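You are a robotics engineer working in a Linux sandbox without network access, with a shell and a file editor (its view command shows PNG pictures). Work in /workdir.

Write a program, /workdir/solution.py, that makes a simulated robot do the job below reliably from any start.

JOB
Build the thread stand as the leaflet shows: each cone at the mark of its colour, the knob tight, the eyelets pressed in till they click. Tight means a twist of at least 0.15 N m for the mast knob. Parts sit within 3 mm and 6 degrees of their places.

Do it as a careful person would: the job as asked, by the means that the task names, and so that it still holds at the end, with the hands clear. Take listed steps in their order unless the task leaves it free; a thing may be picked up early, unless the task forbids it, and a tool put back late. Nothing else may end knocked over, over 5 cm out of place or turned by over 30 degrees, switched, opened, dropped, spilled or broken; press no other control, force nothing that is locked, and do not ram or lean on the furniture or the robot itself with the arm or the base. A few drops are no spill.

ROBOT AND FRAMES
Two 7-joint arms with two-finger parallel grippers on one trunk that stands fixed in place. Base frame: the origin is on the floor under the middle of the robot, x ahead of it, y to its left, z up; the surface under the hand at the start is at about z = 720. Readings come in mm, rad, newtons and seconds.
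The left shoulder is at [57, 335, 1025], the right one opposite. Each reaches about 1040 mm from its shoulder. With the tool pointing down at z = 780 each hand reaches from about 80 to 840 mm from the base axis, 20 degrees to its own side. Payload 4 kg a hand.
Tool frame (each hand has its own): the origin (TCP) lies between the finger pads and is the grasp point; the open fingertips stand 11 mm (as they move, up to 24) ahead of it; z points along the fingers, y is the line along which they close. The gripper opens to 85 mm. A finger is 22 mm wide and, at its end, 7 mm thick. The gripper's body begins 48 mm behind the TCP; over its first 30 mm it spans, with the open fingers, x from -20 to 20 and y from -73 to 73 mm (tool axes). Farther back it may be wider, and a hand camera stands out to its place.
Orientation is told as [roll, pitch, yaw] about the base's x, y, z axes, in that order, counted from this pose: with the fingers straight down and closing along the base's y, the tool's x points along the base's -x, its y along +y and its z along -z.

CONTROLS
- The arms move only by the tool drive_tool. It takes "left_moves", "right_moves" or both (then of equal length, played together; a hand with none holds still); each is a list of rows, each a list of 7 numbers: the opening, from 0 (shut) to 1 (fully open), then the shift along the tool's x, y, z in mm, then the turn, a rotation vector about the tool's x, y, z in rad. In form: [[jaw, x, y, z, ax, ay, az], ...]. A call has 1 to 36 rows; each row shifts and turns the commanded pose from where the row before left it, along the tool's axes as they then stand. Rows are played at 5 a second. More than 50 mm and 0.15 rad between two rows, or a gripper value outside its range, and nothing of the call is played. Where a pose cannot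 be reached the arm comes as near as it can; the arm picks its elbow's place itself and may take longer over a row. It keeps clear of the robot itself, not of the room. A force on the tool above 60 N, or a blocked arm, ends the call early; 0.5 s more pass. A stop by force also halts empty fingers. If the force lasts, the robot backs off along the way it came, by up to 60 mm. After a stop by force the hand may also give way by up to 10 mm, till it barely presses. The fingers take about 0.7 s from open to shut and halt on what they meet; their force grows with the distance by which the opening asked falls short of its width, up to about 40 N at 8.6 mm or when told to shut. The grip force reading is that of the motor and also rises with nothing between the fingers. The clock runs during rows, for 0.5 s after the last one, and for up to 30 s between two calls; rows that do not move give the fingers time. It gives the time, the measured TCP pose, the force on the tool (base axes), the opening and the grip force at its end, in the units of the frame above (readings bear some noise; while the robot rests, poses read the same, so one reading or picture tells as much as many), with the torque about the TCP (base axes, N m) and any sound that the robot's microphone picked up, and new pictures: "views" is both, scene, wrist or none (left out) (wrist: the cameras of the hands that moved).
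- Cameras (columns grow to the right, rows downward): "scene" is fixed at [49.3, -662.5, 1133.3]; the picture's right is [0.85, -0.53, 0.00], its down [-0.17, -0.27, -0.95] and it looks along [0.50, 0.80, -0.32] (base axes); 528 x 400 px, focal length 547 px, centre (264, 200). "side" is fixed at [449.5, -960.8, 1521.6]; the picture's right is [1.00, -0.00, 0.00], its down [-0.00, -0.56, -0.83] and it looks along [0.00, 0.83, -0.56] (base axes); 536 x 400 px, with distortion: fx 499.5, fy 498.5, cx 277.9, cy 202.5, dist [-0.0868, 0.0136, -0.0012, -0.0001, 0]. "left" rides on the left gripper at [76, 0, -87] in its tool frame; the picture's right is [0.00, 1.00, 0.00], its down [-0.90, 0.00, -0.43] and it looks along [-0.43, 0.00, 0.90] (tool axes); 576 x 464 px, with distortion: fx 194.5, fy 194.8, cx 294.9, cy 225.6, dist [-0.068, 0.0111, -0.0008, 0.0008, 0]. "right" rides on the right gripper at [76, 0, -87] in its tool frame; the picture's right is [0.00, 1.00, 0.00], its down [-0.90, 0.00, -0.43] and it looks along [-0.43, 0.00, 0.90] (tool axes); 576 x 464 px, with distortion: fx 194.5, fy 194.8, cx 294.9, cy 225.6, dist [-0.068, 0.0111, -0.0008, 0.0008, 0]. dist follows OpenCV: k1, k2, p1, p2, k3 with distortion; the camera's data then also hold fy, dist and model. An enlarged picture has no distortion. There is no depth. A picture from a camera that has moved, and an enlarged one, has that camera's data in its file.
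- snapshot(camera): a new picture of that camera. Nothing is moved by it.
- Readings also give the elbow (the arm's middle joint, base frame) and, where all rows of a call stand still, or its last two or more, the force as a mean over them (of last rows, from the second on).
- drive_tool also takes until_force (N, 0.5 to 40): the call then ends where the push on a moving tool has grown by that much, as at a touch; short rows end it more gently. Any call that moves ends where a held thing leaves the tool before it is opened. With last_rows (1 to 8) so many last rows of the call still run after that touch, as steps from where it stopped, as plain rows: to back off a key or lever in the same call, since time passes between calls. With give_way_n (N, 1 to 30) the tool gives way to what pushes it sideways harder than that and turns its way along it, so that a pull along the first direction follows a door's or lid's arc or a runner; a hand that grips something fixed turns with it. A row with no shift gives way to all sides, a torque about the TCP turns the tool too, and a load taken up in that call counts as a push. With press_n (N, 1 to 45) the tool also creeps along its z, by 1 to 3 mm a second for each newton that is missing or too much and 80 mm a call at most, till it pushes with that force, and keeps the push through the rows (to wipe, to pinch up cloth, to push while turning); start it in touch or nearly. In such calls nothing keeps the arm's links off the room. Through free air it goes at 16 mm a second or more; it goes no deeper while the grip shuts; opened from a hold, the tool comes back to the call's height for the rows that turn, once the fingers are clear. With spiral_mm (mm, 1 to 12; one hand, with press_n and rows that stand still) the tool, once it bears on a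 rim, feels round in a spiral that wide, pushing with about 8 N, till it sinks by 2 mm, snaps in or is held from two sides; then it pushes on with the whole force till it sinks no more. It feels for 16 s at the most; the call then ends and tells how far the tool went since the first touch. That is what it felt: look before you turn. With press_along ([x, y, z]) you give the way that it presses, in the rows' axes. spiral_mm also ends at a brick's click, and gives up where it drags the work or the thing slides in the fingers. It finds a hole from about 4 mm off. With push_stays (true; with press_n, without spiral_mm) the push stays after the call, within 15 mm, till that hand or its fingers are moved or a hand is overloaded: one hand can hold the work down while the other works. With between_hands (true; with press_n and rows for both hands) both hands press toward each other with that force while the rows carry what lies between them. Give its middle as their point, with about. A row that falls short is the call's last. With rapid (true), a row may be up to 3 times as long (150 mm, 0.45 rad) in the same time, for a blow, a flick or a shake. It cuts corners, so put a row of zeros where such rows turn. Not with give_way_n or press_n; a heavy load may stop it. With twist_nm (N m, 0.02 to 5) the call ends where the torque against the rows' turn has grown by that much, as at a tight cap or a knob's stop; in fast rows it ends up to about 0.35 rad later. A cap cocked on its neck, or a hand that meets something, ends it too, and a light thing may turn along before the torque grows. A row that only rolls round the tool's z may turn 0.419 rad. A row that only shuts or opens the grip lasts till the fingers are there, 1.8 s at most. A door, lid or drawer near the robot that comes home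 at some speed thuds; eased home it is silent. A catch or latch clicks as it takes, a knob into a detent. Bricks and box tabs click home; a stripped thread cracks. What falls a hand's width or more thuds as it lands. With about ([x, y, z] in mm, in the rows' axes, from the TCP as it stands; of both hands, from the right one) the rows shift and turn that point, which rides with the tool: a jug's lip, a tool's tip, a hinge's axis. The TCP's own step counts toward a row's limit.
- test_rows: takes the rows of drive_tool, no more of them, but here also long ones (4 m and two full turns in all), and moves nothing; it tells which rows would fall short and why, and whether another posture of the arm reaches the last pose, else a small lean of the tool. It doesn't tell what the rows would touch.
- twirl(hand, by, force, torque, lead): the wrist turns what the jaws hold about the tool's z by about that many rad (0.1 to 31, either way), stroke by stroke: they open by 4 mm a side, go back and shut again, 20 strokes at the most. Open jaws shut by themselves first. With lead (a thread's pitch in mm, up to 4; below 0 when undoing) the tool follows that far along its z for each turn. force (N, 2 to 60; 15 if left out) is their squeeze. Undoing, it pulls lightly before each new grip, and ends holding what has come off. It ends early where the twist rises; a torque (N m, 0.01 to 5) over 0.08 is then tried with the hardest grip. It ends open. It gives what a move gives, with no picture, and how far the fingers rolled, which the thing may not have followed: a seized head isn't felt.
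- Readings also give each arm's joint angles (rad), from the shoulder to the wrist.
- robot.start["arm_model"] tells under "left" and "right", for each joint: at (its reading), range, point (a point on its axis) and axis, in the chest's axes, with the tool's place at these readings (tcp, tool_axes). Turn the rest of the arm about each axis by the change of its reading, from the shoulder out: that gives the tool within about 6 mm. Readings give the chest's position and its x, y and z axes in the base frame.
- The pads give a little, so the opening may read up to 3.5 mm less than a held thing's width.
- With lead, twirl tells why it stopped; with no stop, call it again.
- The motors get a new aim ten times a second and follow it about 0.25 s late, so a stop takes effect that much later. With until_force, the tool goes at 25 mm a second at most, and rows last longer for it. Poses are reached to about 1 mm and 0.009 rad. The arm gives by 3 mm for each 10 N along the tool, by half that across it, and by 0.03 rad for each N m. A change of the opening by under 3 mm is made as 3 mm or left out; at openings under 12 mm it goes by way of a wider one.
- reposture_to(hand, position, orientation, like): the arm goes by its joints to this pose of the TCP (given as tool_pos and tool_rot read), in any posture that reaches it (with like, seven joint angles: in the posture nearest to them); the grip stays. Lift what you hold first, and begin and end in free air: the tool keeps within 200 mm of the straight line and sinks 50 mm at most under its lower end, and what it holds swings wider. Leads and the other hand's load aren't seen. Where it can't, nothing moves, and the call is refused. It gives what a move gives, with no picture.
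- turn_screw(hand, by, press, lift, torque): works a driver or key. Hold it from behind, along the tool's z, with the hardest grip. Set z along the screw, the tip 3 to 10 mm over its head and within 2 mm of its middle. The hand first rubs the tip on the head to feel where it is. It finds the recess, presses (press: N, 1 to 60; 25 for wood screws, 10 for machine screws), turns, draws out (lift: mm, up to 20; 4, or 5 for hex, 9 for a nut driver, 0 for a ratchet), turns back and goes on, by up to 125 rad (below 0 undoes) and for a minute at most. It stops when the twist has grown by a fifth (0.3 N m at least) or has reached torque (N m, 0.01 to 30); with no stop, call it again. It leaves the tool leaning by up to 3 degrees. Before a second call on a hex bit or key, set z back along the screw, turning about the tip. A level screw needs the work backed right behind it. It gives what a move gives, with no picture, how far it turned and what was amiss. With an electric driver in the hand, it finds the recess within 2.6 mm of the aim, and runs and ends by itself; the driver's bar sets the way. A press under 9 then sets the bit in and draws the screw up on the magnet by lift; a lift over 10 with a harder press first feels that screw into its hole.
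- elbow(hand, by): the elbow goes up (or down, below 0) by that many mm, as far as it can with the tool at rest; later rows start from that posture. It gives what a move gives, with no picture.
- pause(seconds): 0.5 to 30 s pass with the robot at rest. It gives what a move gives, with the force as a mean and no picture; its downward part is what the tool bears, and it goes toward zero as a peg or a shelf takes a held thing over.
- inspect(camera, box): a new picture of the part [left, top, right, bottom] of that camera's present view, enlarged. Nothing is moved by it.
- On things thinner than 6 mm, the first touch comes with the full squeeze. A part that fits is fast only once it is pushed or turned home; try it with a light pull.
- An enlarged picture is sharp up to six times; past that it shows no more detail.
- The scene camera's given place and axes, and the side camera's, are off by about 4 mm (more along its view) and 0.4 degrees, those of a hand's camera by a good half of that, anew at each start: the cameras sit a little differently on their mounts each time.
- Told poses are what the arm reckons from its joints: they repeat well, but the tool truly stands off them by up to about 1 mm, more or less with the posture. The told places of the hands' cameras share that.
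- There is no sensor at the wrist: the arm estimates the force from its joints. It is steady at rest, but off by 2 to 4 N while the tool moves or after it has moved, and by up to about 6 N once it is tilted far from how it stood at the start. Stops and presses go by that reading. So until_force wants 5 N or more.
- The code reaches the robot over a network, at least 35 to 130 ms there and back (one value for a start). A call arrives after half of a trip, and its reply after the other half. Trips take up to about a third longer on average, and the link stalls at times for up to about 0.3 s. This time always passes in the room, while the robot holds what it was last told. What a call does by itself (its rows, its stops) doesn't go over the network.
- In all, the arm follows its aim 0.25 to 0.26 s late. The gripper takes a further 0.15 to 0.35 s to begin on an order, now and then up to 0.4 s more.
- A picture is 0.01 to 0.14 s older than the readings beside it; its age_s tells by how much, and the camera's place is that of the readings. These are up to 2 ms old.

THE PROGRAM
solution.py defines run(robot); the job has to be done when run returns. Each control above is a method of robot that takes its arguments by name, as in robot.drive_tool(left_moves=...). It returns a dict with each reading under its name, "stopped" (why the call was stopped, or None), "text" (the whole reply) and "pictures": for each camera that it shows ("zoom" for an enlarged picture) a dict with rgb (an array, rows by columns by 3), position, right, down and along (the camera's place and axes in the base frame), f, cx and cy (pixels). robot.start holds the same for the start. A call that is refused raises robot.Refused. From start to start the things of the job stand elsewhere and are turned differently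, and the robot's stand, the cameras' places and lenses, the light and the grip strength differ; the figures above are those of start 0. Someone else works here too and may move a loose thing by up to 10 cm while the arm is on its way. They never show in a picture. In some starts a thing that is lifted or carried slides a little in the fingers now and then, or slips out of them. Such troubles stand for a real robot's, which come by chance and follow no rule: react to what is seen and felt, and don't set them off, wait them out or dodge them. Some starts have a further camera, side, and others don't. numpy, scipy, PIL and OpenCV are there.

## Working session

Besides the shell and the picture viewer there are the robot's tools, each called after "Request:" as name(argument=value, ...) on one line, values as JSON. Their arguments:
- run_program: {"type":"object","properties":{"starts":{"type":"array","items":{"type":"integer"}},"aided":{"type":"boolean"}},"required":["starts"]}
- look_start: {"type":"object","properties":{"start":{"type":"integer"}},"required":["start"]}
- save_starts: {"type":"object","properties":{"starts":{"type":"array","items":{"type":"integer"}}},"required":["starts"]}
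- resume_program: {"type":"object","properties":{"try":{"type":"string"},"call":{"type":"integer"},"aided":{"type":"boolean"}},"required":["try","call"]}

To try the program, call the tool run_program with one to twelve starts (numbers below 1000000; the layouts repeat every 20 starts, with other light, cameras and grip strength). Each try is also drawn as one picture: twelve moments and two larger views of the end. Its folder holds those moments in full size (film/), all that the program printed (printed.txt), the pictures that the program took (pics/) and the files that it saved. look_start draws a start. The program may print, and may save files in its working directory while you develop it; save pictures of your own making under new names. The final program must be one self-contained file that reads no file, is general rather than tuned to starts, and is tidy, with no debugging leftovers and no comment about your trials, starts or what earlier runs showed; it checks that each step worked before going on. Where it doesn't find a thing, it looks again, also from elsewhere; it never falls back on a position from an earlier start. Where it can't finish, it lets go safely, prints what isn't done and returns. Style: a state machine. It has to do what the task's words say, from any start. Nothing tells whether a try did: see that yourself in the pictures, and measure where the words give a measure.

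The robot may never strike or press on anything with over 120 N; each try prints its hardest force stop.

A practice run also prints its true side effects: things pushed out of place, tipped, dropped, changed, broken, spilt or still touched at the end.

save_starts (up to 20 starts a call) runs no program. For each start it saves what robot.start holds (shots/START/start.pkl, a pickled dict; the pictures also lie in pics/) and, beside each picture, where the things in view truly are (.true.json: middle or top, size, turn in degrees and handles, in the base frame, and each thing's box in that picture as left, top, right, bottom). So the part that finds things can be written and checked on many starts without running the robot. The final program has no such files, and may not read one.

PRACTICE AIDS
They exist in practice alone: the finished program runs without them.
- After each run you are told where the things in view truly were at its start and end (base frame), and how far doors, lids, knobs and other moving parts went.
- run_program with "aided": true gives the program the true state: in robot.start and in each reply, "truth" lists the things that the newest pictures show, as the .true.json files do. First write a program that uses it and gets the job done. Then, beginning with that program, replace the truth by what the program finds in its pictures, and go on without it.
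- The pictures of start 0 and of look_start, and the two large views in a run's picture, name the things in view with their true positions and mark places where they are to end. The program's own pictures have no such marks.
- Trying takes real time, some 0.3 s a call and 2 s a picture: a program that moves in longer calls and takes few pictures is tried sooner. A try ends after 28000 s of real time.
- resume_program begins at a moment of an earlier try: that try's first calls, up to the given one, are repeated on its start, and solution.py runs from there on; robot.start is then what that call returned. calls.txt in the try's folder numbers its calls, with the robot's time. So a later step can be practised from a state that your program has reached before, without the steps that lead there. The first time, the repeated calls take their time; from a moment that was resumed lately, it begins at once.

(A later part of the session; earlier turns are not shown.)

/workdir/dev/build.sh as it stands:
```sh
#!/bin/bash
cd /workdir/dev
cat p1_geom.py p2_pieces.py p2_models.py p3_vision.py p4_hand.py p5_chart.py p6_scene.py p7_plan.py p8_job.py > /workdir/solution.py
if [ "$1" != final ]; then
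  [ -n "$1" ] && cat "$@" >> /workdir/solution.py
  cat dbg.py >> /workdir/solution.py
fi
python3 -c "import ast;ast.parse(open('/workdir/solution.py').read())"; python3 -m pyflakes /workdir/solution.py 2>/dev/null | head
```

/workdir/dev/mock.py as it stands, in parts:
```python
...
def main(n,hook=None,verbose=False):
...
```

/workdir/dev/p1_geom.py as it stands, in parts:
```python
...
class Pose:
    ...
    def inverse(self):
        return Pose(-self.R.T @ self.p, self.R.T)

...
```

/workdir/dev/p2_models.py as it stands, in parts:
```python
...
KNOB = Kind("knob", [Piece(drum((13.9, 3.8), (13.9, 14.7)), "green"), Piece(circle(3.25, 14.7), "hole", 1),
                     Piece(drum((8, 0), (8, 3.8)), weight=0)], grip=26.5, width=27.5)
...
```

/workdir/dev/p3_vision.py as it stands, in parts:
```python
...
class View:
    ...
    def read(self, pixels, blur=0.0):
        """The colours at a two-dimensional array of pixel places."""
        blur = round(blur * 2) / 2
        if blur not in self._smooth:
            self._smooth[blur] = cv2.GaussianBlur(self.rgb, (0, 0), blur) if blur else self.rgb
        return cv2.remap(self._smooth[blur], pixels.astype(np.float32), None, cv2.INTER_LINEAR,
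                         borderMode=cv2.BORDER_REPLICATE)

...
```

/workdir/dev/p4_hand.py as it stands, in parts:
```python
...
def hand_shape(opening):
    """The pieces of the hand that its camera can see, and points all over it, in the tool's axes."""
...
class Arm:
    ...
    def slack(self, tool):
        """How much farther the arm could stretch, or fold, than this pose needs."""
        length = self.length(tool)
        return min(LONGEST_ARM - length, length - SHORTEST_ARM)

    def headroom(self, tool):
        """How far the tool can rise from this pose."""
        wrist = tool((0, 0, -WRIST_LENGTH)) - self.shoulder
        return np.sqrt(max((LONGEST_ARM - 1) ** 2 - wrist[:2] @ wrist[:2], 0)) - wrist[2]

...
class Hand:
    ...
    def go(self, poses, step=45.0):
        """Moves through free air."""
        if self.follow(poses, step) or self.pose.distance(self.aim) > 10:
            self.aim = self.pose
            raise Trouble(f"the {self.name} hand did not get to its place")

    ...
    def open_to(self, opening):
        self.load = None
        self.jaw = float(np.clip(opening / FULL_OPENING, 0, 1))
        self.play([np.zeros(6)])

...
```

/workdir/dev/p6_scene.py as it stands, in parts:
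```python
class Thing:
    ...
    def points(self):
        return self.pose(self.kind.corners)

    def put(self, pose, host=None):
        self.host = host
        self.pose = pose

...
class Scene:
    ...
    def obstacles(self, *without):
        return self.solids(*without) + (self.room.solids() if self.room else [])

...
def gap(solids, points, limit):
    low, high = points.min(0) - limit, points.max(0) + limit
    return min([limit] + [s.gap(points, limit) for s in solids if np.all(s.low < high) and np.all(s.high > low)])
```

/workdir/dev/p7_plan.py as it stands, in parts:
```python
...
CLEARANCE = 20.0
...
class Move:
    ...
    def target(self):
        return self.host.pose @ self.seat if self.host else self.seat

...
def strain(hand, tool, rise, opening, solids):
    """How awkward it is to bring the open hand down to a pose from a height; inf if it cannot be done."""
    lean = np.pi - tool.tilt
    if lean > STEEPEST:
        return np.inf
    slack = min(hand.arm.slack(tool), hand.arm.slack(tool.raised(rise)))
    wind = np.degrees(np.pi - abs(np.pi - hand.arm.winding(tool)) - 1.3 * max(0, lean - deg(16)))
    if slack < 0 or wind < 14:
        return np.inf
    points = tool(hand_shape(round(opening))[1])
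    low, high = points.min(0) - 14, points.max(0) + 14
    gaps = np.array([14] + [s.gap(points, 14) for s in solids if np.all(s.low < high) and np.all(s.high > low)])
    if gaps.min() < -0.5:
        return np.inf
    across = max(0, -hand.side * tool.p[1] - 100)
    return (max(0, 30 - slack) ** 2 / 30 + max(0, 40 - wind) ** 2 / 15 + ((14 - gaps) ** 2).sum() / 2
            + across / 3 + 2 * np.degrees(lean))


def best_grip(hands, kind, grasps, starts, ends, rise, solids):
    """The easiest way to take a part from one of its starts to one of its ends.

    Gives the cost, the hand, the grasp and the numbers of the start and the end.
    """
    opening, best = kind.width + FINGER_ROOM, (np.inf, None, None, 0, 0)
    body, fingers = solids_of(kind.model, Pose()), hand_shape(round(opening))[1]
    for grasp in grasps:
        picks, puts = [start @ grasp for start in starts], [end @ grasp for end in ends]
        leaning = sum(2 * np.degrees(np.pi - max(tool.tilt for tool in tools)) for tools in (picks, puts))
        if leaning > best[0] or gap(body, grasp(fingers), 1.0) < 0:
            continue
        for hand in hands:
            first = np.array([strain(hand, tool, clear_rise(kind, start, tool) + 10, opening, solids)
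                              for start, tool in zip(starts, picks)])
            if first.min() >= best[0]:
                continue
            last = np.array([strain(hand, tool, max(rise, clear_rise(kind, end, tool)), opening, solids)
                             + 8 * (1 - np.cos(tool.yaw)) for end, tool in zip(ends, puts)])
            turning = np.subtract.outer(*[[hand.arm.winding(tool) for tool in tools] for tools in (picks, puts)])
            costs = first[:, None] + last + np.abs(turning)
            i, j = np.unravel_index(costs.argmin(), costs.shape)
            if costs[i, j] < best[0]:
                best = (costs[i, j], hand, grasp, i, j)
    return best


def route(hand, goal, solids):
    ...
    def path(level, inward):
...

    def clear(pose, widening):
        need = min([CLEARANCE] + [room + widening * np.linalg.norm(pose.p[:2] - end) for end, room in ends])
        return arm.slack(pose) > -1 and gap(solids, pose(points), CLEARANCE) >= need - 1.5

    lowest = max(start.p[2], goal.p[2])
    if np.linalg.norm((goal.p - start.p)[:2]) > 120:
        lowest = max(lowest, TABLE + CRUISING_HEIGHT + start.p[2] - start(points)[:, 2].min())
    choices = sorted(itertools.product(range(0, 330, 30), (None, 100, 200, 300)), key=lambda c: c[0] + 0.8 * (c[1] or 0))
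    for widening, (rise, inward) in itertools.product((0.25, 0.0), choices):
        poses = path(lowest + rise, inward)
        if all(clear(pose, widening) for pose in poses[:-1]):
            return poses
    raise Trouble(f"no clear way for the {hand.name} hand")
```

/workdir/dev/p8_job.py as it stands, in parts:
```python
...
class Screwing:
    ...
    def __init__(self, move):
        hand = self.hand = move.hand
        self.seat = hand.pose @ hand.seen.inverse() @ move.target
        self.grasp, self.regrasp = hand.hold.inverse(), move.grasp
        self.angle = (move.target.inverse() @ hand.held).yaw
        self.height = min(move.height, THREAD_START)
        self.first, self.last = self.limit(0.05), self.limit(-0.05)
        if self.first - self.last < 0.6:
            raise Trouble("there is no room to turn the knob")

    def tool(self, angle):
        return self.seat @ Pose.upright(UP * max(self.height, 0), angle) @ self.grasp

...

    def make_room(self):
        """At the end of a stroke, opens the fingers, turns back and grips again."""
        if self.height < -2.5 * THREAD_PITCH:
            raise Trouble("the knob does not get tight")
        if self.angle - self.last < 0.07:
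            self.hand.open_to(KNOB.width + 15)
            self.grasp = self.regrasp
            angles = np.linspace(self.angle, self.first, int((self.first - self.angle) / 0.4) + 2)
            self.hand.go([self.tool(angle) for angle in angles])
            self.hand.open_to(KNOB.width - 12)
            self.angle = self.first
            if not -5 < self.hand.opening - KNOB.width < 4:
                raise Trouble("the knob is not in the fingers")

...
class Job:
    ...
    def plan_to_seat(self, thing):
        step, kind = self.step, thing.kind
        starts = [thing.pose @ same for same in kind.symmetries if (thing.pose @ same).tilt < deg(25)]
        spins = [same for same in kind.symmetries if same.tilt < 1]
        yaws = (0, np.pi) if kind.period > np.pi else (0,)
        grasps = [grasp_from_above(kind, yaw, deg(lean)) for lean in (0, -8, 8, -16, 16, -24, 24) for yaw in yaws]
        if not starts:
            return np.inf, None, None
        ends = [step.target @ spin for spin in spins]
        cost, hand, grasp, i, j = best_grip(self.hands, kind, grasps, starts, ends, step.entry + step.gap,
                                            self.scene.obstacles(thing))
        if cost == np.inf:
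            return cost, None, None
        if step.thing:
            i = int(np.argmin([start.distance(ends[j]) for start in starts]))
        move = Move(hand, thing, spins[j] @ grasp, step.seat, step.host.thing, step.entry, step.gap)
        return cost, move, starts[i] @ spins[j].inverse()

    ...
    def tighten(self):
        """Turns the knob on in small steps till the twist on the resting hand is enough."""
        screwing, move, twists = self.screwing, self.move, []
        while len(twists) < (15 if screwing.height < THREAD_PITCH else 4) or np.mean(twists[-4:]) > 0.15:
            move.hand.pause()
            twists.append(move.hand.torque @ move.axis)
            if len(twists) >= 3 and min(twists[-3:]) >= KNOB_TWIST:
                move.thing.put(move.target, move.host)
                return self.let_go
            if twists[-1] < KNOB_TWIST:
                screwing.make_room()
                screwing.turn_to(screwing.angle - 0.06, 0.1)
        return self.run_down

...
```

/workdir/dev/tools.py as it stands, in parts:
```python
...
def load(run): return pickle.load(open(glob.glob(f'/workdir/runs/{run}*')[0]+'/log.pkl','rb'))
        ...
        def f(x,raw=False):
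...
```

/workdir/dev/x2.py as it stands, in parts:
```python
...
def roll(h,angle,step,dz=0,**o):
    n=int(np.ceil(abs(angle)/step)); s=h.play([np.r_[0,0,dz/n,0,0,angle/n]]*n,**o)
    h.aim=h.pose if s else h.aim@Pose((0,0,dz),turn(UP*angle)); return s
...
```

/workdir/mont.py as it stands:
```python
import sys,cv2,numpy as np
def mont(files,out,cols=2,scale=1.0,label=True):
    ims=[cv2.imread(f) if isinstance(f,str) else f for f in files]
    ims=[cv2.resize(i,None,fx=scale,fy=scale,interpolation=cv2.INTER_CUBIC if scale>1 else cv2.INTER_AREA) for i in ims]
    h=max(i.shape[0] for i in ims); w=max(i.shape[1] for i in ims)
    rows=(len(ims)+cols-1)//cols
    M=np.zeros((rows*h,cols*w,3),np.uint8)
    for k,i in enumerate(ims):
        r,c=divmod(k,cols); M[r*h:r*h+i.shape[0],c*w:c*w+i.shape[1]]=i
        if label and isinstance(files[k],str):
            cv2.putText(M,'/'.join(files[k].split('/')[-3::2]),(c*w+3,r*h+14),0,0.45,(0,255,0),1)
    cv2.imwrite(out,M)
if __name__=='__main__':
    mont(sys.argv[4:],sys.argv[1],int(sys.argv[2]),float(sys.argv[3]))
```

```bash
cd /workdir/dev; cat dbg.py mock.py res.py lint.py sv.py; ls /workdir /workdir/start0/pics; nproc
```

```text
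import pickle,traceback,time,re
np.set_printoptions(suppress=True,linewidth=200,precision=2)
STATES='wake find_base calibrate survey choose approach grip carry line_up insert try_again fasten run_down tighten press let_go check recover search review finish report'.split()+globals().get('MORE_STATES',[])
LOG=[]; TAG=['']; TXT=[]; JOB=[None]; CALLS=[0]; TRUE={}; TROUBLES=[]; T0=time.time()
def say(*a):
    j=JOB[0]; TXT.append(f"[{CALLS[0]} {j.hands[0].readings['time_s'] if j else 0:.0f}s] "+' '.join(str(x) for x in a))
def ps(p): return f"{p.p} yaw {np.degrees(p.yaw):.1f} tilt {np.degrees(p.tilt):.1f}"
_view=Hand.view
def _v(self,picture):
    p=dict(picture); p['rgb']=cv2.imencode('.jpg',p['rgb'],[cv2.IMWRITE_JPEG_QUALITY,96,cv2.IMWRITE_JPEG_SAMPLING_FACTOR,cv2.IMWRITE_JPEG_SAMPLING_FACTOR_444])[1].tobytes()
    LOG.append(dict(tag=TAG[0],hand=self.name,pic=p,mount=(self.lens.mount.p,self.lens.mount.R),err=(self.lens.error.p,self.lens.error.R),width=self.opening,tool=(self.pose.p,self.pose.R),t=self.readings.get('time_s'),call=CALLS[0],fits=[]))
    v=_view(self,picture); v.index=len(LOG)-1; return v
Hand.view=_v
_fit=fit
def fit(views,model,pose,ways,reach=3.0,solids=(),lens=None):
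    p,s=_fit(views,model,pose,ways,reach,solids,lens)
    if len(views)<2 or lens or TAG[0].startswith('review'):
        n=0
        for v in views:
            e=Edges(v,model,p,solids); n+=len(e.points)
            LOG[v.index]['fits'].append(dict(px=v.project(p(e.points)),start=(pose.p,pose.R),pose=(p.p,p.R),support=s,ways=ways,reach=reach))
        say(f"  fit v{[v.index for v in views]} sup {s:.2f} n {n} moved {p.p-pose.p} {np.degrees(turn_vector(p.R@pose.R.T)).round(1)}")
    return p,s
_spot=Scene.spot
def _sp(self,chart,kind,poses,*a,**k):
    r=_spot(self,chart,kind,poses,*a,**k)
    if kind.name!='base' or r and r[0][0]>.5: say('  spot',kind.name,[f"{m:.2f}@{p.p.round()}t{np.degrees(p.tilt):.0f}" for m,p in r[:4]])
    return r
Scene.spot=_sp
_note=Hand.note
def _n(self,reply):
    if reply['stopped']: say('  STOP',reply['stopped'][:110],'F',reply[self.name+'_force'],'at',reply[self.name+'_tool_pos'])
    for m in re.findall(r'(?im)^.*(?:sound|click|thud|crack|fell short|falls short).*$',reply['text']): say('  HEARD',m[:200])
    return _note(self,reply)
Hand.note=_n
_settle=Hand.settle; _pause=Hand.pause
def _s(self,tool,point=(0,0,0),within=.5):
    E=[]
    def rec():
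        c=self.seen.inverse()@tool; E.append(f"{(tool(point)-self.seen(point)).round(1)}{np.linalg.norm(turn_vector(c.R))*1000:.0f}")
    def p(seconds=.5): _pause(self,seconds); rec()
    self.pause=p
    try: _settle(self,tool,point,within)
    finally: del self.pause; E and say('  settle',len(E),E[-1])
def _p(self,seconds=.5):
    _pause(self,seconds)
    if TAG[0].split(':')[0] in('tighten','press'):
        m=JOB[0].move; say('  F',self.force,'T',self.torque,f"h {m.height:.1f} w {self.opening:.1f}")
Hand.settle=_s; Hand.pause=_p
_after=Job.after_trouble
def _a(self,t):
    say('TROUBLE',type(t).__name__,str(t)[:200]); TROUBLES.append(f"{CALLS[0]}:{TAG[0]}:{str(t)[:34]}"); return _after(self,t)
Job.after_trouble=_a
SAVED={}; SAVE_AT=('choose','search','review','approach')
def kinds_by_name(job):
    K={k.name:k for k in [PAD,HOLDER,*CONES.values(),LOWER_MAST,COUPLER,UPPER_MAST,KNOB,EYELET,RACK,LEAFLET]}
    K['base']=base_kind(job.colours); K['guide arm']=guide_arm_kind(job.colours); return K
def pr(p): return (p.p.tolist(),p.R.tolist())
def dump(job,name):
    sc=job.scene; T=sc.things; ix=lambda t: T.index(t) if t in T else None
    return dict(call=CALLS[0],state='choose' if name=='approach' else name,colours=job.colours,things=[(t.kind.name,pr(t.seat),ix(t.host)) for t in T],base=ix(sc.base),rack=ix(sc.rack),
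      room=pr(sc.room.pose),steps=[ix(s.thing) for s in job.steps],done=[s.done for s in job.steps],homes=[h.tolist() for h in sc.homes],missing=ix(job.missing),
      step=job.steps.index(job.step) if job.step else None,
      hands={h.name:dict(mount=pr(h.lens.mount),err=pr(h.lens.error),aim=pr(h.aim),jaw=h.jaw) for h in job.hands},
      start={k:job.robot.start[k] for k in ('arm_model','chest position','chest axes')})
def restore(job,S):
    sc=job.scene; job.colours=S['colours']; K=kinds_by_name(job); job.uncalibrated=[]
    for n,p,h in S['things']: sc.add(K[n],Pose(*p))
    for t,(n,p,h) in zip(sc.things,S['things']): t.host=None if h is None else sc.things[h]
    sc.base,sc.rack,sc.room=sc.things[S['base']],sc.things[S['rack']],Thing(ROOM,Pose(*S['room']))
    job.steps=leaflet_steps(sc.base,job.colours,K['guide arm'])
    for s,i,d in zip(job.steps,S['steps'],S.get('done') or [i is not None for i in S['steps']]): s.thing=None if i is None else sc.things[i]; s.done=d
    sc.homes=[np.array(h) for h in S.get('homes',[])]
    job.missing=None if S.get('missing') is None else sc.things[S['missing']]; job.step=None if S['step'] is None else job.steps[S['step']]
    for h in job.hands:
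        d=S['hands'][h.name]; h.lens.mount=Pose(*d['mount']); h.lens.error=Pose(*d['err']); h.jaw=d['jaw']
        if d['aim']: h.aim=Pose(*d['aim'])
    return getattr(job,globals().get('RESUME_STATE') or S['state'])
RESUME=globals().get('RESUME')
if RESUME: CALLS[0]=RESUME['call']; Job.wake=lambda self: restore(self,RESUME)
def truth(r):
    T=r.get('truth') if isinstance(r,dict) else None
    if isinstance(T,dict): T=T.get('things')
    for t in T or []:
        key=(t['name'],*t['centre'],t.get('tilt'))
        old=TRUE.setdefault(t['name'],[])
        if not any(np.linalg.norm(np.subtract(t['centre'],c))<2.5 for c in old):
            old.append(t['centre'])
            if JOB[0] and JOB[0].steps: say('  TRUE',t['name'],t['centre'],'tilt',t.get('tilt'),'yaw',t.get('yaw'),t.get('foot_top_z'))
class Counted:
    def __init__(s,r): s.r=r; s.start={**(RESUME['start'] if RESUME else {}),**r.start}; s.Refused=r.Refused; truth(r.start)
    def __getattr__(s,n):
        f=getattr(s.r,n)
        def g(**k):
            CALLS[0]+=1; r=f(**k); truth(r); return r
        return g
def flush():
    pickle.dump(SAVED,open('saved.pkl','wb')); open('log.txt','w').write('\n'.join(TXT)+'\n')
def _wrap(name):
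    f=getattr(Job,name)
    def g(self,*a,**k):
        JOB[0]=self; TAG[0]=name+(':'+self.step.kind.name if self.step else '')
        extra=''; m=self.move
        if name in('carry','insert','let_go','fasten','try_again'):
            h=m.hand; extra=f"w {h.opening:.1f} F {h.force} hold {h.hold.p}"
            if name in('let_go','fasten','try_again'): extra+=' inseat '+ps(m.target.inverse()@h.held)
        if name in('run_down','tighten'): extra=f"angle {self.screwing.angle:.2f} in {self.screwing.first:.2f}..{self.screwing.last:.2f} h {self.screwing.height:.2f} T {m.hand.torque} F {m.hand.force} j7 {m.hand.reading('joint angles')[6]}"
        if name=='approach': extra=f"{m.hand.name} {ps(m.thing.pose@m.grasp)} -> {ps(m.target@m.grasp)}"
        if name=='choose' and m is not None: extra='local '+ps(m.thing.seat)
        say(TAG[0],extra)
        if name in SAVE_AT and CALLS[0] not in SAVED: SAVED[CALLS[0]]=dump(self,name)
        t=time.process_time()
        try: return f(self,*a,**k)
        finally:
            if time.process_time()-t>6: say(f'  cpu {time.process_time()-t:.0f}')
    g.__name__=name; setattr(Job,name,g)
for _k in STATES:
    if hasattr(Job,_k): _wrap(_k)
_run=run
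def run(robot):
    try: _run(Counted(robot))
    except BaseException as e:
        say(traceback.format_exc()); print('EXC',repr(e)[:200],TAG[0])
    finally:
        print(f'{time.time()-T0:.0f}s real',TROUBLES[:6],len(TROUBLES))
        pickle.dump(LOG,open('log.pkl','wb')); flush()
# kinematic mock: flow, planner and routes on the true layouts
import sys,pickle,glob,json,time
exec(open('/workdir/solution.py').read())
src=open('/workdir/dev/tools.py').read()
exec(src[src.index('def truths'):src.index('def bgr')]); exec(src[src.index('def basepose'):src.index('def ortho')]); exec(src[src.index('GUIDE_ARM='):])
np.set_printoptions(suppress=True,linewidth=200,precision=1)
MOUNT=Pose([75.6,0,-86.4],np.array([[0,1,0],[-.9028,0,-.43],[-.43,0,.9028]]).T)
class R:
    class Refused(Exception): pass
    def __init__(s,n):
        s.start=pickle.load(open(f'/workdir/shots/{n}/start.pkl','rb')); s.t=0; s.calls=0; s.pics=0; s.job=None; s.minslack=99
        s.P={h:Pose(s.start[h+'_tool_pos'],Rotation.from_euler('xyz',s.start[h+'_tool_rot']).as_matrix()@TOOL_DOWN) for h in SIDE}; s.w={h:85. for h in SIDE}
    def reply(s,stopped=None):
        s.calls+=1; r=dict(stopped=stopped,text='',time_s=s.t)
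        for h in SIDE:
            r[h+'_tool_pos']=s.P[h].p; r[h+'_tool_rot']=Rotation.from_matrix(s.P[h].R@TOOL_DOWN).as_euler('xyz'); r[h+'_width']=s.w[h]; r[h+'_force']=[0,0,40]; r[h+'_ft_torque']=[0,0,.4]
        return r
    def drive_tool(s,left_moves=None,right_moves=None,**o):
        h='left' if left_moves else 'right'; rows=left_moves or right_moves; assert len(rows)<=36
        if o.get('until_force')==9: return s.reply('force')
        for r in rows:
            r=np.array(r); pure=np.abs(r[[1,2,4,5]]).max()<1e-5
            assert np.linalg.norm(r[1:4])<=50 and np.linalg.norm(r[4:])<=(.419 if pure else .15),r
            s.P[h]=s.P[h]@Pose(r[1:4],turn(r[4:])); s.t+=.2
            if s.job: s.minslack=min(s.minslack,[x for x in s.job.hands if x.name==h][0].arm.slack(s.P[h]))
        m=s.job and s.job.move; w=rows[-1][0]*85
        s.w[h]=max(w,m.thing.kind.width) if m and m.hand.name==h else w; s.t+=.5
        return s.reply('twist' if 'twist_nm' in o and s.job.screwing.height<0 else None)
    def pause(s,seconds): s.t+=seconds; return s.reply()
    def reposture_to(s,hand,position,orientation,like): s.P[hand]=Pose(position,Rotation.from_euler('xyz',orientation).as_matrix()@TOOL_DOWN); s.t+=3; return s.reply()
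    def pic(s,h):
        c=s.P[h]@MOUNT; s.pics+=1; s.t+=.5
        return dict(rgb=np.zeros((464,576,3),np.uint8),position=c.p,right=c.R[:,0],down=c.R[:,1],along=c.R[:,2],f=194,cx=290,cy=228)
    def snapshot(s,camera): return dict(pictures={camera:s.pic(camera)})
    def inspect(s,camera,box): return dict(pictures={'zoom':s.pic(camera)})
def fit(views,model,pose,*a,**k): return pose,1.
def setup(job,n):
    sc=job.scene; b=basepose(n); sc.base=sc.add(base_kind(THREADS),b); T=truths(n); job.uncalibrated=[]
    sc.add(LEAFLET,Pose(b.p+(105,0,0))); sc.room=Thing(ROOM,Pose((b.p[0]+10,0,720)))
    lm,um=[[truepose(t) for t in T if t['name']==k][0] for k in('lower mast','threaded mast')]; y=np.arctan2(*(um.p-lm.p)[1::-1])
    sc.rack=sc.add(RACK,Pose.upright(vec(*lm.p[:2],720)-111.5*heading(y),y))
    for k,p in RACK_PLACES: sc.add(k,sc.rack.pose@Pose(p),sc.rack)
    for t in T:
        k=KINDS.get(t['name'])
        if k and k not in(EYELET,LOWER_MAST,UPPER_MAST):
            p=truepose(t); p.p[2]=720; sc.homes.append(vec(*sc.add(k,p).points.mean(0)[:2],720))
    job.steps=leaflet_steps(sc.base,THREADS,GUIDE_ARM); return job.choose
def main(n,hook=None,verbose=False):
    r=R(n); job=Job(r); r.job=job; job.find_base=lambda: setup(job,n); out=[]; t0=time.time(); worst=[0,'']
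    hook and hook(job,r,out)
    ap=job.approach; at=job.after_trouble
    def approach():
        m=job.move; l=[round(np.degrees(np.pi-(p@m.grasp).tilt)) for p in(m.thing.pose,m.target)]
        out.append(m.thing.kind.name[:3]+m.hand.name[0].upper()+(f'{l}' if any(l) else '')+('' if m.host else 'T')); return ap()
    def after(t): out.append(f'!{t}!'); return at(t)
    job.approach=approach; job.after_trouble=after
    for name in 'choose carry approach review'.split():
        def w(f,name=name):
            def g():
                t=time.time()
                try: return f()
                finally:
                    if time.time()-t>worst[0]: worst[:]=round(time.time()-t,1),name
            return g
        setattr(job,name,w(getattr(job,name)))
    job.run(); print(n,' '.join(out),f'sim {r.t:.0f} calls {r.calls} pics {r.pics} slack {r.minslack:.0f} cpu {time.time()-t0:.0f}',worst,flush=True)
if __name__=='__main__':
    for n in sys.argv[1:]: main(int(n))
# usage: res.py run call  -> writes r.py
import sys,pickle,glob,numpy as np
S=pickle.load(open(glob.glob(f'/workdir/runs/{sys.argv[1]}')[0]+'/saved.pkl','rb'))
if len(sys.argv)<3: print({k:(v['state'],sum(i is not None for i in v['steps'])) for k,v in S.items()}); sys.exit()
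def plain(o):
    if isinstance(o,dict): return {k:plain(v) for k,v in o.items()}
    if isinstance(o,(list,tuple,np.ndarray)): return [plain(v) for v in o]
    return o.item() if isinstance(o,np.generic) else o
open('/workdir/dev/r.py','w').write('\nRESUME='+repr(plain(S[int(sys.argv[2])]))+'\n')
import ast,sys,builtins,symtable,re
src=open(sys.argv[1]).read(); top=symtable.symtable(src,'x','exec')
G={s.get_name() for s in top.get_symbols() if s.is_assigned() or s.is_imported() or s.is_namespace()}|set(dir(builtins))
def walk(t):
    for s in t.get_symbols():
        if s.is_global() and s.is_referenced() and s.get_name() not in G: print('undefined',s.get_name(),'in',t.get_name())
    for c in t.get_children(): walk(c)
walk(top)
T=ast.parse(src)
for n in ast.walk(T):
    if isinstance(n,(ast.FunctionDef,ast.ClassDef)) and not n.name.startswith('__') and len(re.findall(r'\b'+n.name+r'\b',src))<2: print('never used',n.name)
for g in G-set(dir(builtins)):
    if len(re.findall(r'\b'+g+r'\b',src))<2: print('never used',g)
print([i+1 for i,l in enumerate(src.split('\n')) if len(l)>120],'long lines')
# usage: sv.py run cols scale idx...
import sys,pickle,glob,cv2,numpy as np
sys.path.insert(0,'/workdir'); from mont import mont
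L=pickle.load(open(glob.glob(f'/workdir/runs/{sys.argv[1]}')[0]+'/log.pkl','rb')); out=[]
for a in sys.argv[4:]:
    e=L[int(a.rstrip('r'))]; im=np.ascontiguousarray(cv2.imdecode(np.frombuffer(e['pic']['rgb'],np.uint8),1)[:,:,::-1])
    if not a.endswith('r'):
      for f,c in zip(e['fits'][::-1],[(255,0,255),(0,255,0),(255,255,0)]):
        for u in f['px']: cv2.circle(im,tuple(np.round(u*16).astype(int)),12,c,-1,cv2.LINE_AA,4)
    cv2.putText(im,f"{a} {e['tag']} "+' '.join(f"{f['support']:.2f}" for f in e['fits'][-3:]),(3,16),0,.55,(0,255,0),1); out.append(im)
mont(out,'/tmp/m.png',int(sys.argv[2]),float(sys.argv[3]))
/workdir:
dev
mont.py
pics
runs
shots
solution.py
start0

/workdir/start0/pics:
000_left.json
000_left.png
000_right.json
000_right.png
000_scene.json
000_scene.png
000_side.json
000_side.png
2
```

```bash
cd /workdir/dev; ./build.sh final; cat > /tmp/m1.py <<'E'
import sys,traceback
sys.argv=sys.argv[:1]+sys.argv[1:]
src=open('/workdir/dev/mock.py').read().replace("if __name__=='__main__':","if 0:")
exec(src)
def hook(job,r,out):
    at=job.after_trouble
    def a(t):
        print('TROUBLE',t,[f'{f.name}:{f.lineno}' for f in traceback.extract_tb(t.__traceback__)])
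        tb=t.__traceback__
        while tb.tb_next: tb=tb.tb_next
        L=tb.tb_frame.f_locals
        if 'goal' in L: print('  start',L['start'].p,np.degrees([L['start'].yaw,L['start'].tilt]),'goal',L['goal'].p,np.degrees([L['goal'].yaw,L['goal'].tilt]),'ends',[e[1] for e in L['ends']],'slack',L['arm'].slack(L['start']),L['arm'].slack(L['goal']),'head',L['arm'].headroom(L['start']),L['arm'].headroom(L['goal']),'load',L['hand'].load and L['hand'].load.kind.name)
        return at(t)
    job.after_trouble=a
for n in sys.argv[1:]: main(int(n),hook)
E
python3 /tmp/m1.py 6 7 10 2>&1 | cut -c1-330
```

```text
TROUBLE no clear way for the left hand ['run:1289', 'g:61', 'approach:54', 'approach:1446', 'travel:1835', 'route:1176']
  start [ 330.  420. 1060.] [ 90. 180.] goal [466.5 -40.3 808.1] [ -1.2 180. ] ends [20.0, 20.0] slack 194.6392298041004 170.35335683225958 head 324.7663955685666 383.1771407373343 load None
TROUBLE no clear way for the left hand ['run:1289', 'g:61', 'approach:54', 'approach:1446', 'travel:1835', 'route:1176']
  start [ 506.1  132.7 1031.4] [ 16.  176.5] goal [501.5 -41.1 808.1] [ -1.2 180. ] ends [20.0, 20.0] slack 161.56594618035604 143.86814710988324 head 238.9954403549665 350.23617754841126 load None
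The thread stand is built.
6 padL padL padL conR conR conL yelL redL bluL lowL couR thrL guiL[8, 8] knoR[8, 10] eyeR[0, 4] eyeL[0, 4] !no clear way for the left hand! eyeL[0, 4] eyeL[0, 4] !no clear way for the left hand! eyeL[0, 4] sim 817 calls 479 pics 108 slack -1 cpu 11 [1.5, 'choose']
TROUBLE no clear way for the right hand ['run:1289', 'g:61', 'approach:54', 'approach:1446', 'travel:1835', 'route:1176']
  start [ 465.7  -21.7 1031.4] [ -1.  176.5] goal [ 426.7 -120.5  808.1] [-21.2 180. ] ends [20.0, 20.0] slack 141.4007464191842 180.23849928301627 head 217.587496576401 499.49233666681255 load None
The thread stand is built.
7 padL padL[16, 16] padL[16, 16] conR conR conR yelL redL bluL lowR couR thrR guiR[8, 8] knoR[0, 2] eyeR[0, 4] eyeR[0, 4] !no clear way for the right hand! eyeR[0, 4] eyeL[0, 4] sim 667 calls 387 pics 105 slack 15 cpu 8 [1.4, 'choose']
TROUBLE there is no room to turn the knob ['run:1289', 'fasten:1548', '__init__:1231']
TROUBLE no clear way for the left hand ['run:1289', 'g:61', 'approach:54', 'approach:1446', 'travel:1834', 'route:1176']
  start [ 674.6   72.  1015.7] [ 56.8 172.9] goal [ 330.  420. 1060.] [ 90. 180.] ends [np.float64(5.247985065682769), 20.0] slack -0.8676231755792969 194.40660837402476 head -4.607005157851631 324.970213056896 load None
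The thread stand is built.
10 padL padL padL conR conR conR[8, 8] yelL redL bluL lowL[8, 8] couR[16, 16] thrL[16, 16] guiL[8, 8] knoR[16, 18] !there is no room to turn the knob! knoL[10, 10] eyeR[0, 4] !no clear way for the left hand! eyeR[0, 4] eyeR[8, 11] eyeL[0, 4] sim 675 calls 388 pics 109 slack -1 cpu 7 [1.0, 'choose']
```

```bash
cd /workdir/dev; python3 - <<'E'
import re
def sub(f,a,b,n=1):
    s=open(f).read(); assert s.count(a)>=1,(f,a); open(f,'w').write(s.replace(a,b) if n==0 else s.replace(a,b,n))
sub('p7_plan.py','''    points = tool(hand_shape(round(opening))[1])
    low, high = points.min(0) - 14, points.max(0) + 14
    gaps = np.array([14] + [s.gap(points, 14) for s in solids if np.all(s.low < high) and np.all(s.high > low)])
''','''    points = tool(hand_shape(round(opening))[1])
    low, high = points.min(0) - 14, points.max(0) + 14
    # Points under a solid have passed it on their way down.
    gaps = np.array([14] + [solid.gap(np.maximum(points, (-np.inf, -np.inf, solid.low[2] + 1)), 14)
                            for solid in solids if np.all(solid.low < high) and np.all(solid.high > low)])
''')
sub('p7_plan.py','''def best_grip(hands, kind, grasps, starts, ends, rise, solids):
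    """The easiest way to take a part from one of its starts to one of its ends.

    Gives the cost, the hand, the grasp and the numbers of the start and the end.
    """''','''def best_grip(hands, kind, grasps, starts, ends, rise, solids, run=1):
    """The easiest way to take a part from one of its starts to one of its ends.

    A part that is to be turned at its end needs a run of neighbouring ends within reach.
    Gives the cost, the hand, the grasp and the numbers of the start and the end.
    """''')
sub('p7_plan.py','''                             + 8 * (1 - np.cos(tool.yaw)) for end, tool in zip(ends, puts)])
''','''                             + 8 * (1 - np.cos(tool.yaw)) for end, tool in zip(ends, puts)])
            last = np.max([np.roll(last, k - run // 2) for k in range(run)], axis=0)
''')
sub('p7_plan.py','''    def clear(pose, widening):
        need = min([CLEARANCE] + [room''','''    def clear(pose, clearance, widening):
        need = min([clearance] + [room''')
sub('p7_plan.py','''    for widening, (rise, inward) in itertools.product((0.25, 0.0), choices):
        poses = path(lowest + rise, inward)
        if all(clear(pose, widening) for pose in poses[:-1]):''','''    for margins, (rise, inward) in itertools.product(((CLEARANCE, 0.25), (CLEARANCE, 0), (10, 0), (3, 0)), choices):
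        poses = path(lowest + rise, inward)
        if all(clear(pose, *margins) for pose in poses[:-1]):''')
sub('p8_job.py','''                                            self.scene.obstacles(thing))
        if cost == np.inf:''','''                                            self.scene.obstacles(thing), 7 if kind is KNOB else 1)
        if cost == np.inf:''')
sub('p8_job.py','''        if self.angle - self.last < 0.07:
            self.hand.open_to(KNOB.width + 15)
            self.grasp = self.regrasp
            angles = np.linspace(self.angle, self.first, int((self.first - self.angle) / 0.4) + 2)
            self.hand.go([self.tool(angle) for angle in angles])
            self.hand.open_to(KNOB.width - 12)
            self.angle = self.first
            if not''','''        if self.angle - self.last < 0.07:
            self.swing_to(self.first)
            self.hand.open_to(KNOB.width - 12)
            if not''')
sub('p8_job.py','''    def make_room(self):''','''    def swing_to(self, end):
        """Opens the fingers and turns them round the knob."""
        self.hand.open_to(KNOB.width + 15)
        self.grasp = self.regrasp
        angles = np.linspace(self.angle, end, int(abs(end - self.angle) / 0.4) + 2)
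        self.hand.go([self.tool(angle) for angle in angles])
        self.angle = end

    def make_room(self):''')
sub('p8_job.py','''                move.thing.put(move.target, move.host)
                return self.let_go
            if twists''','''                move.thing.put(move.target, move.host)
                screwing.swing_to(screwing.middle)
                return self.let_go
            if twists''')
sub('p8_job.py','''        self.angle = (move.target.inverse() @ hand.held).yaw
''','''        self.angle = self.middle = (move.target.inverse() @ hand.held).yaw
''')
E
./build.sh final; (python3 /tmp/m1.py 0 1 2 3 4 5 6 7 8 9 > /tmp/a.txt 2>&1 &  python3 /tmp/m1.py 10 11 12 13 14 15 16 17 18 19 > /tmp/b.txt 2>&1; wait); cat /tmp/a.txt /tmp/b.txt | grep -v "is built" | cut -c1-330
```

```text
0 padL padL padL[16, 16] conR conL[8, 8] conR[24, 24] yelL redL bluL lowR couR thrL guiL knoR[0, 2] eyeR[0, 4] eyeL[0, 4] eyeL[0, 4] sim 684 calls 384 pics 102 slack 1 cpu 8 [1.7, 'choose']
1 padR padL padR conR conR conL yelR redL bluL lowR couR thrR guiR[8, 8] knoR[0, 2] eyeR[0, 4] eyeR[0, 4] eyeR[0, 4] sim 689 calls 384 pics 102 slack 1 cpu 8 [2.0, 'choose']
2 padR padL padL[16, 16] conR conR conR[8, 8] yelR redL bluL lowR couR thrR guiL knoR[0, 2] eyeR[0, 4] eyeR[0, 4] eyeR[0, 4] sim 649 calls 380 pics 102 slack 1 cpu 8 [1.4, 'choose']
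3 padL padL[16, 16] padL[16, 16] conR conR conL yelL redL bluL lowR couR thrR guiR knoR[0, 2] eyeL[0, 4] eyeR[0, 4] eyeL[0, 4] sim 671 calls 380 pics 102 slack 8 cpu 11 [1.9, 'choose']
4 padR padL padL conR conR conR[16, 16] yelL redL bluL lowR couR thrR guiR knoR[0, 2] eyeR[0, 4] eyeR[0, 4] eyeR[0, 4] sim 680 calls 382 pics 102 slack 23 cpu 8 [1.4, 'choose']
5 padL padR padL[16, 16] conR conR conR yelL redL[24, 24] bluL lowR couR thrR guiL knoR[0, 2] eyeR[0, 4] eyeR[0, 4] eyeL[0, 4] sim 688 calls 384 pics 102 slack 1 cpu 9 [1.8, 'choose']
6 padL padL padL conR conR conL yelL redL bluL lowL couR thrL guiL[8, 8] knoR[8, 10] eyeR[0, 4] eyeL[0, 4] eyeL[0, 4] sim 741 calls 401 pics 102 slack -2 cpu 9 [2.2, 'choose']
7 padL padL[16, 16] padL[16, 16] conR conR conR yelL redL bluL lowR couR thrR guiR[8, 8] knoR[0, 2] eyeR[0, 4] eyeR[0, 4] eyeL[0, 4] sim 643 calls 377 pics 102 slack 15 cpu 10 [1.9, 'choose']
8 padL padL padL[16, 16] conL conR conR[16, 16] yelL redL bluL lowR couR thrR guiR knoR[0, 2] eyeR[0, 4] eyeR[0, 4] eyeR[0, 4] sim 647 calls 377 pics 102 slack 28 cpu 8 [1.6, 'choose']
9 padL padL padL conL conR conR yelL redL bluL lowR couR thrL guiL knoR[0, 2] eyeR[0, 4] eyeR[0, 4] eyeL[0, 4] sim 661 calls 379 pics 102 slack -0 cpu 9 [1.7, 'choose']
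10 padL padL padL conR conR conR[8, 8] yelL redL bluL lowL[8, 8] couR[16, 16] thrL[16, 16] guiL[8, 8] knoR[24, 26] eyeR[0, 4] eyeR[8, 11] eyeL[0, 4] sim 731 calls 406 pics 102 slack -1 cpu 7 [1.5, 'choose']
11 padR padR padL[16, 16] conR conR conR[8, 8] yelR redL bluL lowR couR thrR guiL knoR[0, 2] eyeR[0, 4] eyeR[0, 4] eyeR[0, 4] sim 662 calls 383 pics 102 slack 2 cpu 10 [1.6, 'choose']
12 padL padL padL[16, 16] conR conL conL yelL redL bluL lowL couL thrL[8, 8] guiL knoR[16, 17] eyeR[0, 4] eyeL[0, 4] eyeL[0, 4] sim 727 calls 409 pics 102 slack -1 cpu 7 [1.8, 'choose']
13 padR padL padL conR conR conR yelR redL bluR lowR couR thrR guiR knoR[0, 2] eyeR[0, 4] eyeR[0, 4] eyeR[0, 4] sim 669 calls 381 pics 102 slack 1 cpu 7 [1.3, 'choose']
14 padL padL padL conL conR conR[8, 8] yelL redL bluL lowR couR thrR guiR knoR[0, 2] eyeR[0, 4] eyeR[0, 4] eyeR[0, 4] sim 651 calls 378 pics 102 slack 7 cpu 11 [2.2, 'choose']
15 padL padL padL conR conL conL yelL redL bluL lowL[8, 8] couL thrL[16, 16] guiL[8, 8] knoL[8, 10] eyeL[0, 4] eyeL[0, 4] eyeL[0, 4] sim 698 calls 388 pics 102 slack 0 cpu 8 [1.5, 'choose']
16 padL padL padL[16, 16] conR conR conL yelL redL bluL lowR couR thrR guiR knoR[16, 15] eyeR[0, 4] eyeR[0, 4] eyeR[0, 4] sim 700 calls 387 pics 102 slack -0 cpu 8 [1.8, 'choose']
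17 padL padL padL[16, 16] conR conR conR[8, 8] yelL redL bluL lowR couR thrR guiL[8, 8] knoR[0, 2] eyeR[0, 4] eyeR[0, 4] eyeR[0, 4] sim 669 calls 381 pics 102 slack 13 cpu 8 [1.6, 'choose']
18 padL padL padL[16, 16] conR conR conR yelL redL bluL lowR couR thrR guiR knoR[0, 2] eyeR[0, 4] eyeR[0, 4] eyeR[0, 4] sim 638 calls 376 pics 102 slack 1 cpu 9 [1.6, 'choose']
19 padL padL padL[16, 16] conR conL conR[8, 8] yelL redL bluL lowR couR thrR guiR knoR[0, 2] eyeR[0, 4] eyeR[0, 4] eyeR[0, 4] sim 664 calls 381 pics 102 slack 2 cpu 9 [1.8, 'choose']
```

```bash
cd /workdir; ls pics | head -30; ls runs | head -50; ls runs/015_start3; cat runs/015_start3/printed.txt | head -80
```

```text
002_start0
003_start2
004_start2
005_start2
006_start0
006_start1
006_start3
006_start4
007_start10
007_start11
007_start12
007_start13
007_start15
007_start16
007_start2
007_start5
007_start6
007_start7
007_start8
007_start9
008_start14
008_start17
008_start18
008_start19
009_start0
010_start0
011_start0
011_start2
012_start2
013_start2
014_start2
015_start0
015_start10
015_start15
015_start3
calls.txt
film
film.png
log.pkl
log.txt
pics
printed.txt
saved.pkl
solution.py
Not finished, because the guide arm was not found. Not in place: guide arm, knob, eyelet, eyelet, eyelet.
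2087s real ['399:try_again:lower mast:the lower mast does not go in', '549:check:guide arm:the guide arm is not at its place', '581:search:guide arm:the guide arm was not found', '613:search:guide arm:the guide arm was not found', '645:search:guide arm:the guide arm was not found', '677:search:guide arm:the guide arm was not found'] 10
```

View /workdir/start0/pics/000_scene.png

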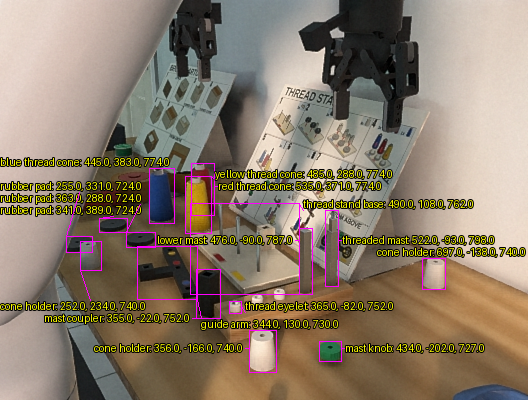

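```bash
cd /workdir; ls runs/002_start0/pics runs/003_start2/pics | head -60; ls /tmp/*.png | head -40
```

```text
runs/002_start0/pics:
000_left.json
000_left.png
000_right.json
000_right.png
000_scene.json
000_scene.png
000_side.json
000_side.png
001_zoom.json
001_zoom.png
002_zoom.json
002_zoom.png
003_zoom.json
003_zoom.png
004_zoom.json
004_zoom.png
005_zoom.json
005_zoom.png
006_zoom.json
006_zoom.png
007_zoom.json
007_zoom.png
008_zoom.json
008_zoom.png
009_zoom.json
009_zoom.png
010_zoom.json
010_zoom.png
011_zoom.json
011_zoom.png

runs/003_start2/pics:
000_left.json
000_left.png
000_right.json
000_right.png
000_scene.json
000_scene.png
000_side.json
000_side.png
005_right.json
005_right.png
007_right.json
007_right.png
008_zoom.json
008_zoom.png
009_zoom.json
009_zoom.png
010_zoom.json
010_zoom.png
011_zoom.json
011_zoom.png
014_right.json
014_right.png
015_zoom.json
015_zoom.png
016_zoom.json
016_zoom.png
017_zoom.json
/tmp/l0.png
/tmp/l1.png
/tmp/l10.png
/tmp/l11.png
/tmp/l12.png
/tmp/l13.png
/tmp/l14.png
/tmp/l15.png
/tmp/l16.png
/tmp/l17.png
/tmp/l18.png
/tmp/l19.png
/tmp/l2.png
/tmp/l3.png
/tmp/l4.png
/tmp/l5.png
/tmp/l6.png
/tmp/l7.png
/tmp/l8.png
/tmp/l9.png
/tmp/left0.png
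/tmp/left1.png
/tmp/m.png
/tmp/m1.png
/tmp/m2.png
/tmp/right0.png
/tmp/right1.png
/tmp/scene0.png
/tmp/scene1.png
```

```bash
cd /workdir; python3 -c "
import cv2,sys
from mont import mont
import glob
ims=[cv2.imread(f) for f in sorted(glob.glob('runs/002_start0/pics/00[1-6]_zoom.png'))]
mont(ims,'/tmp/m.png',3,1.0)
"
```

```text
(no output)
```

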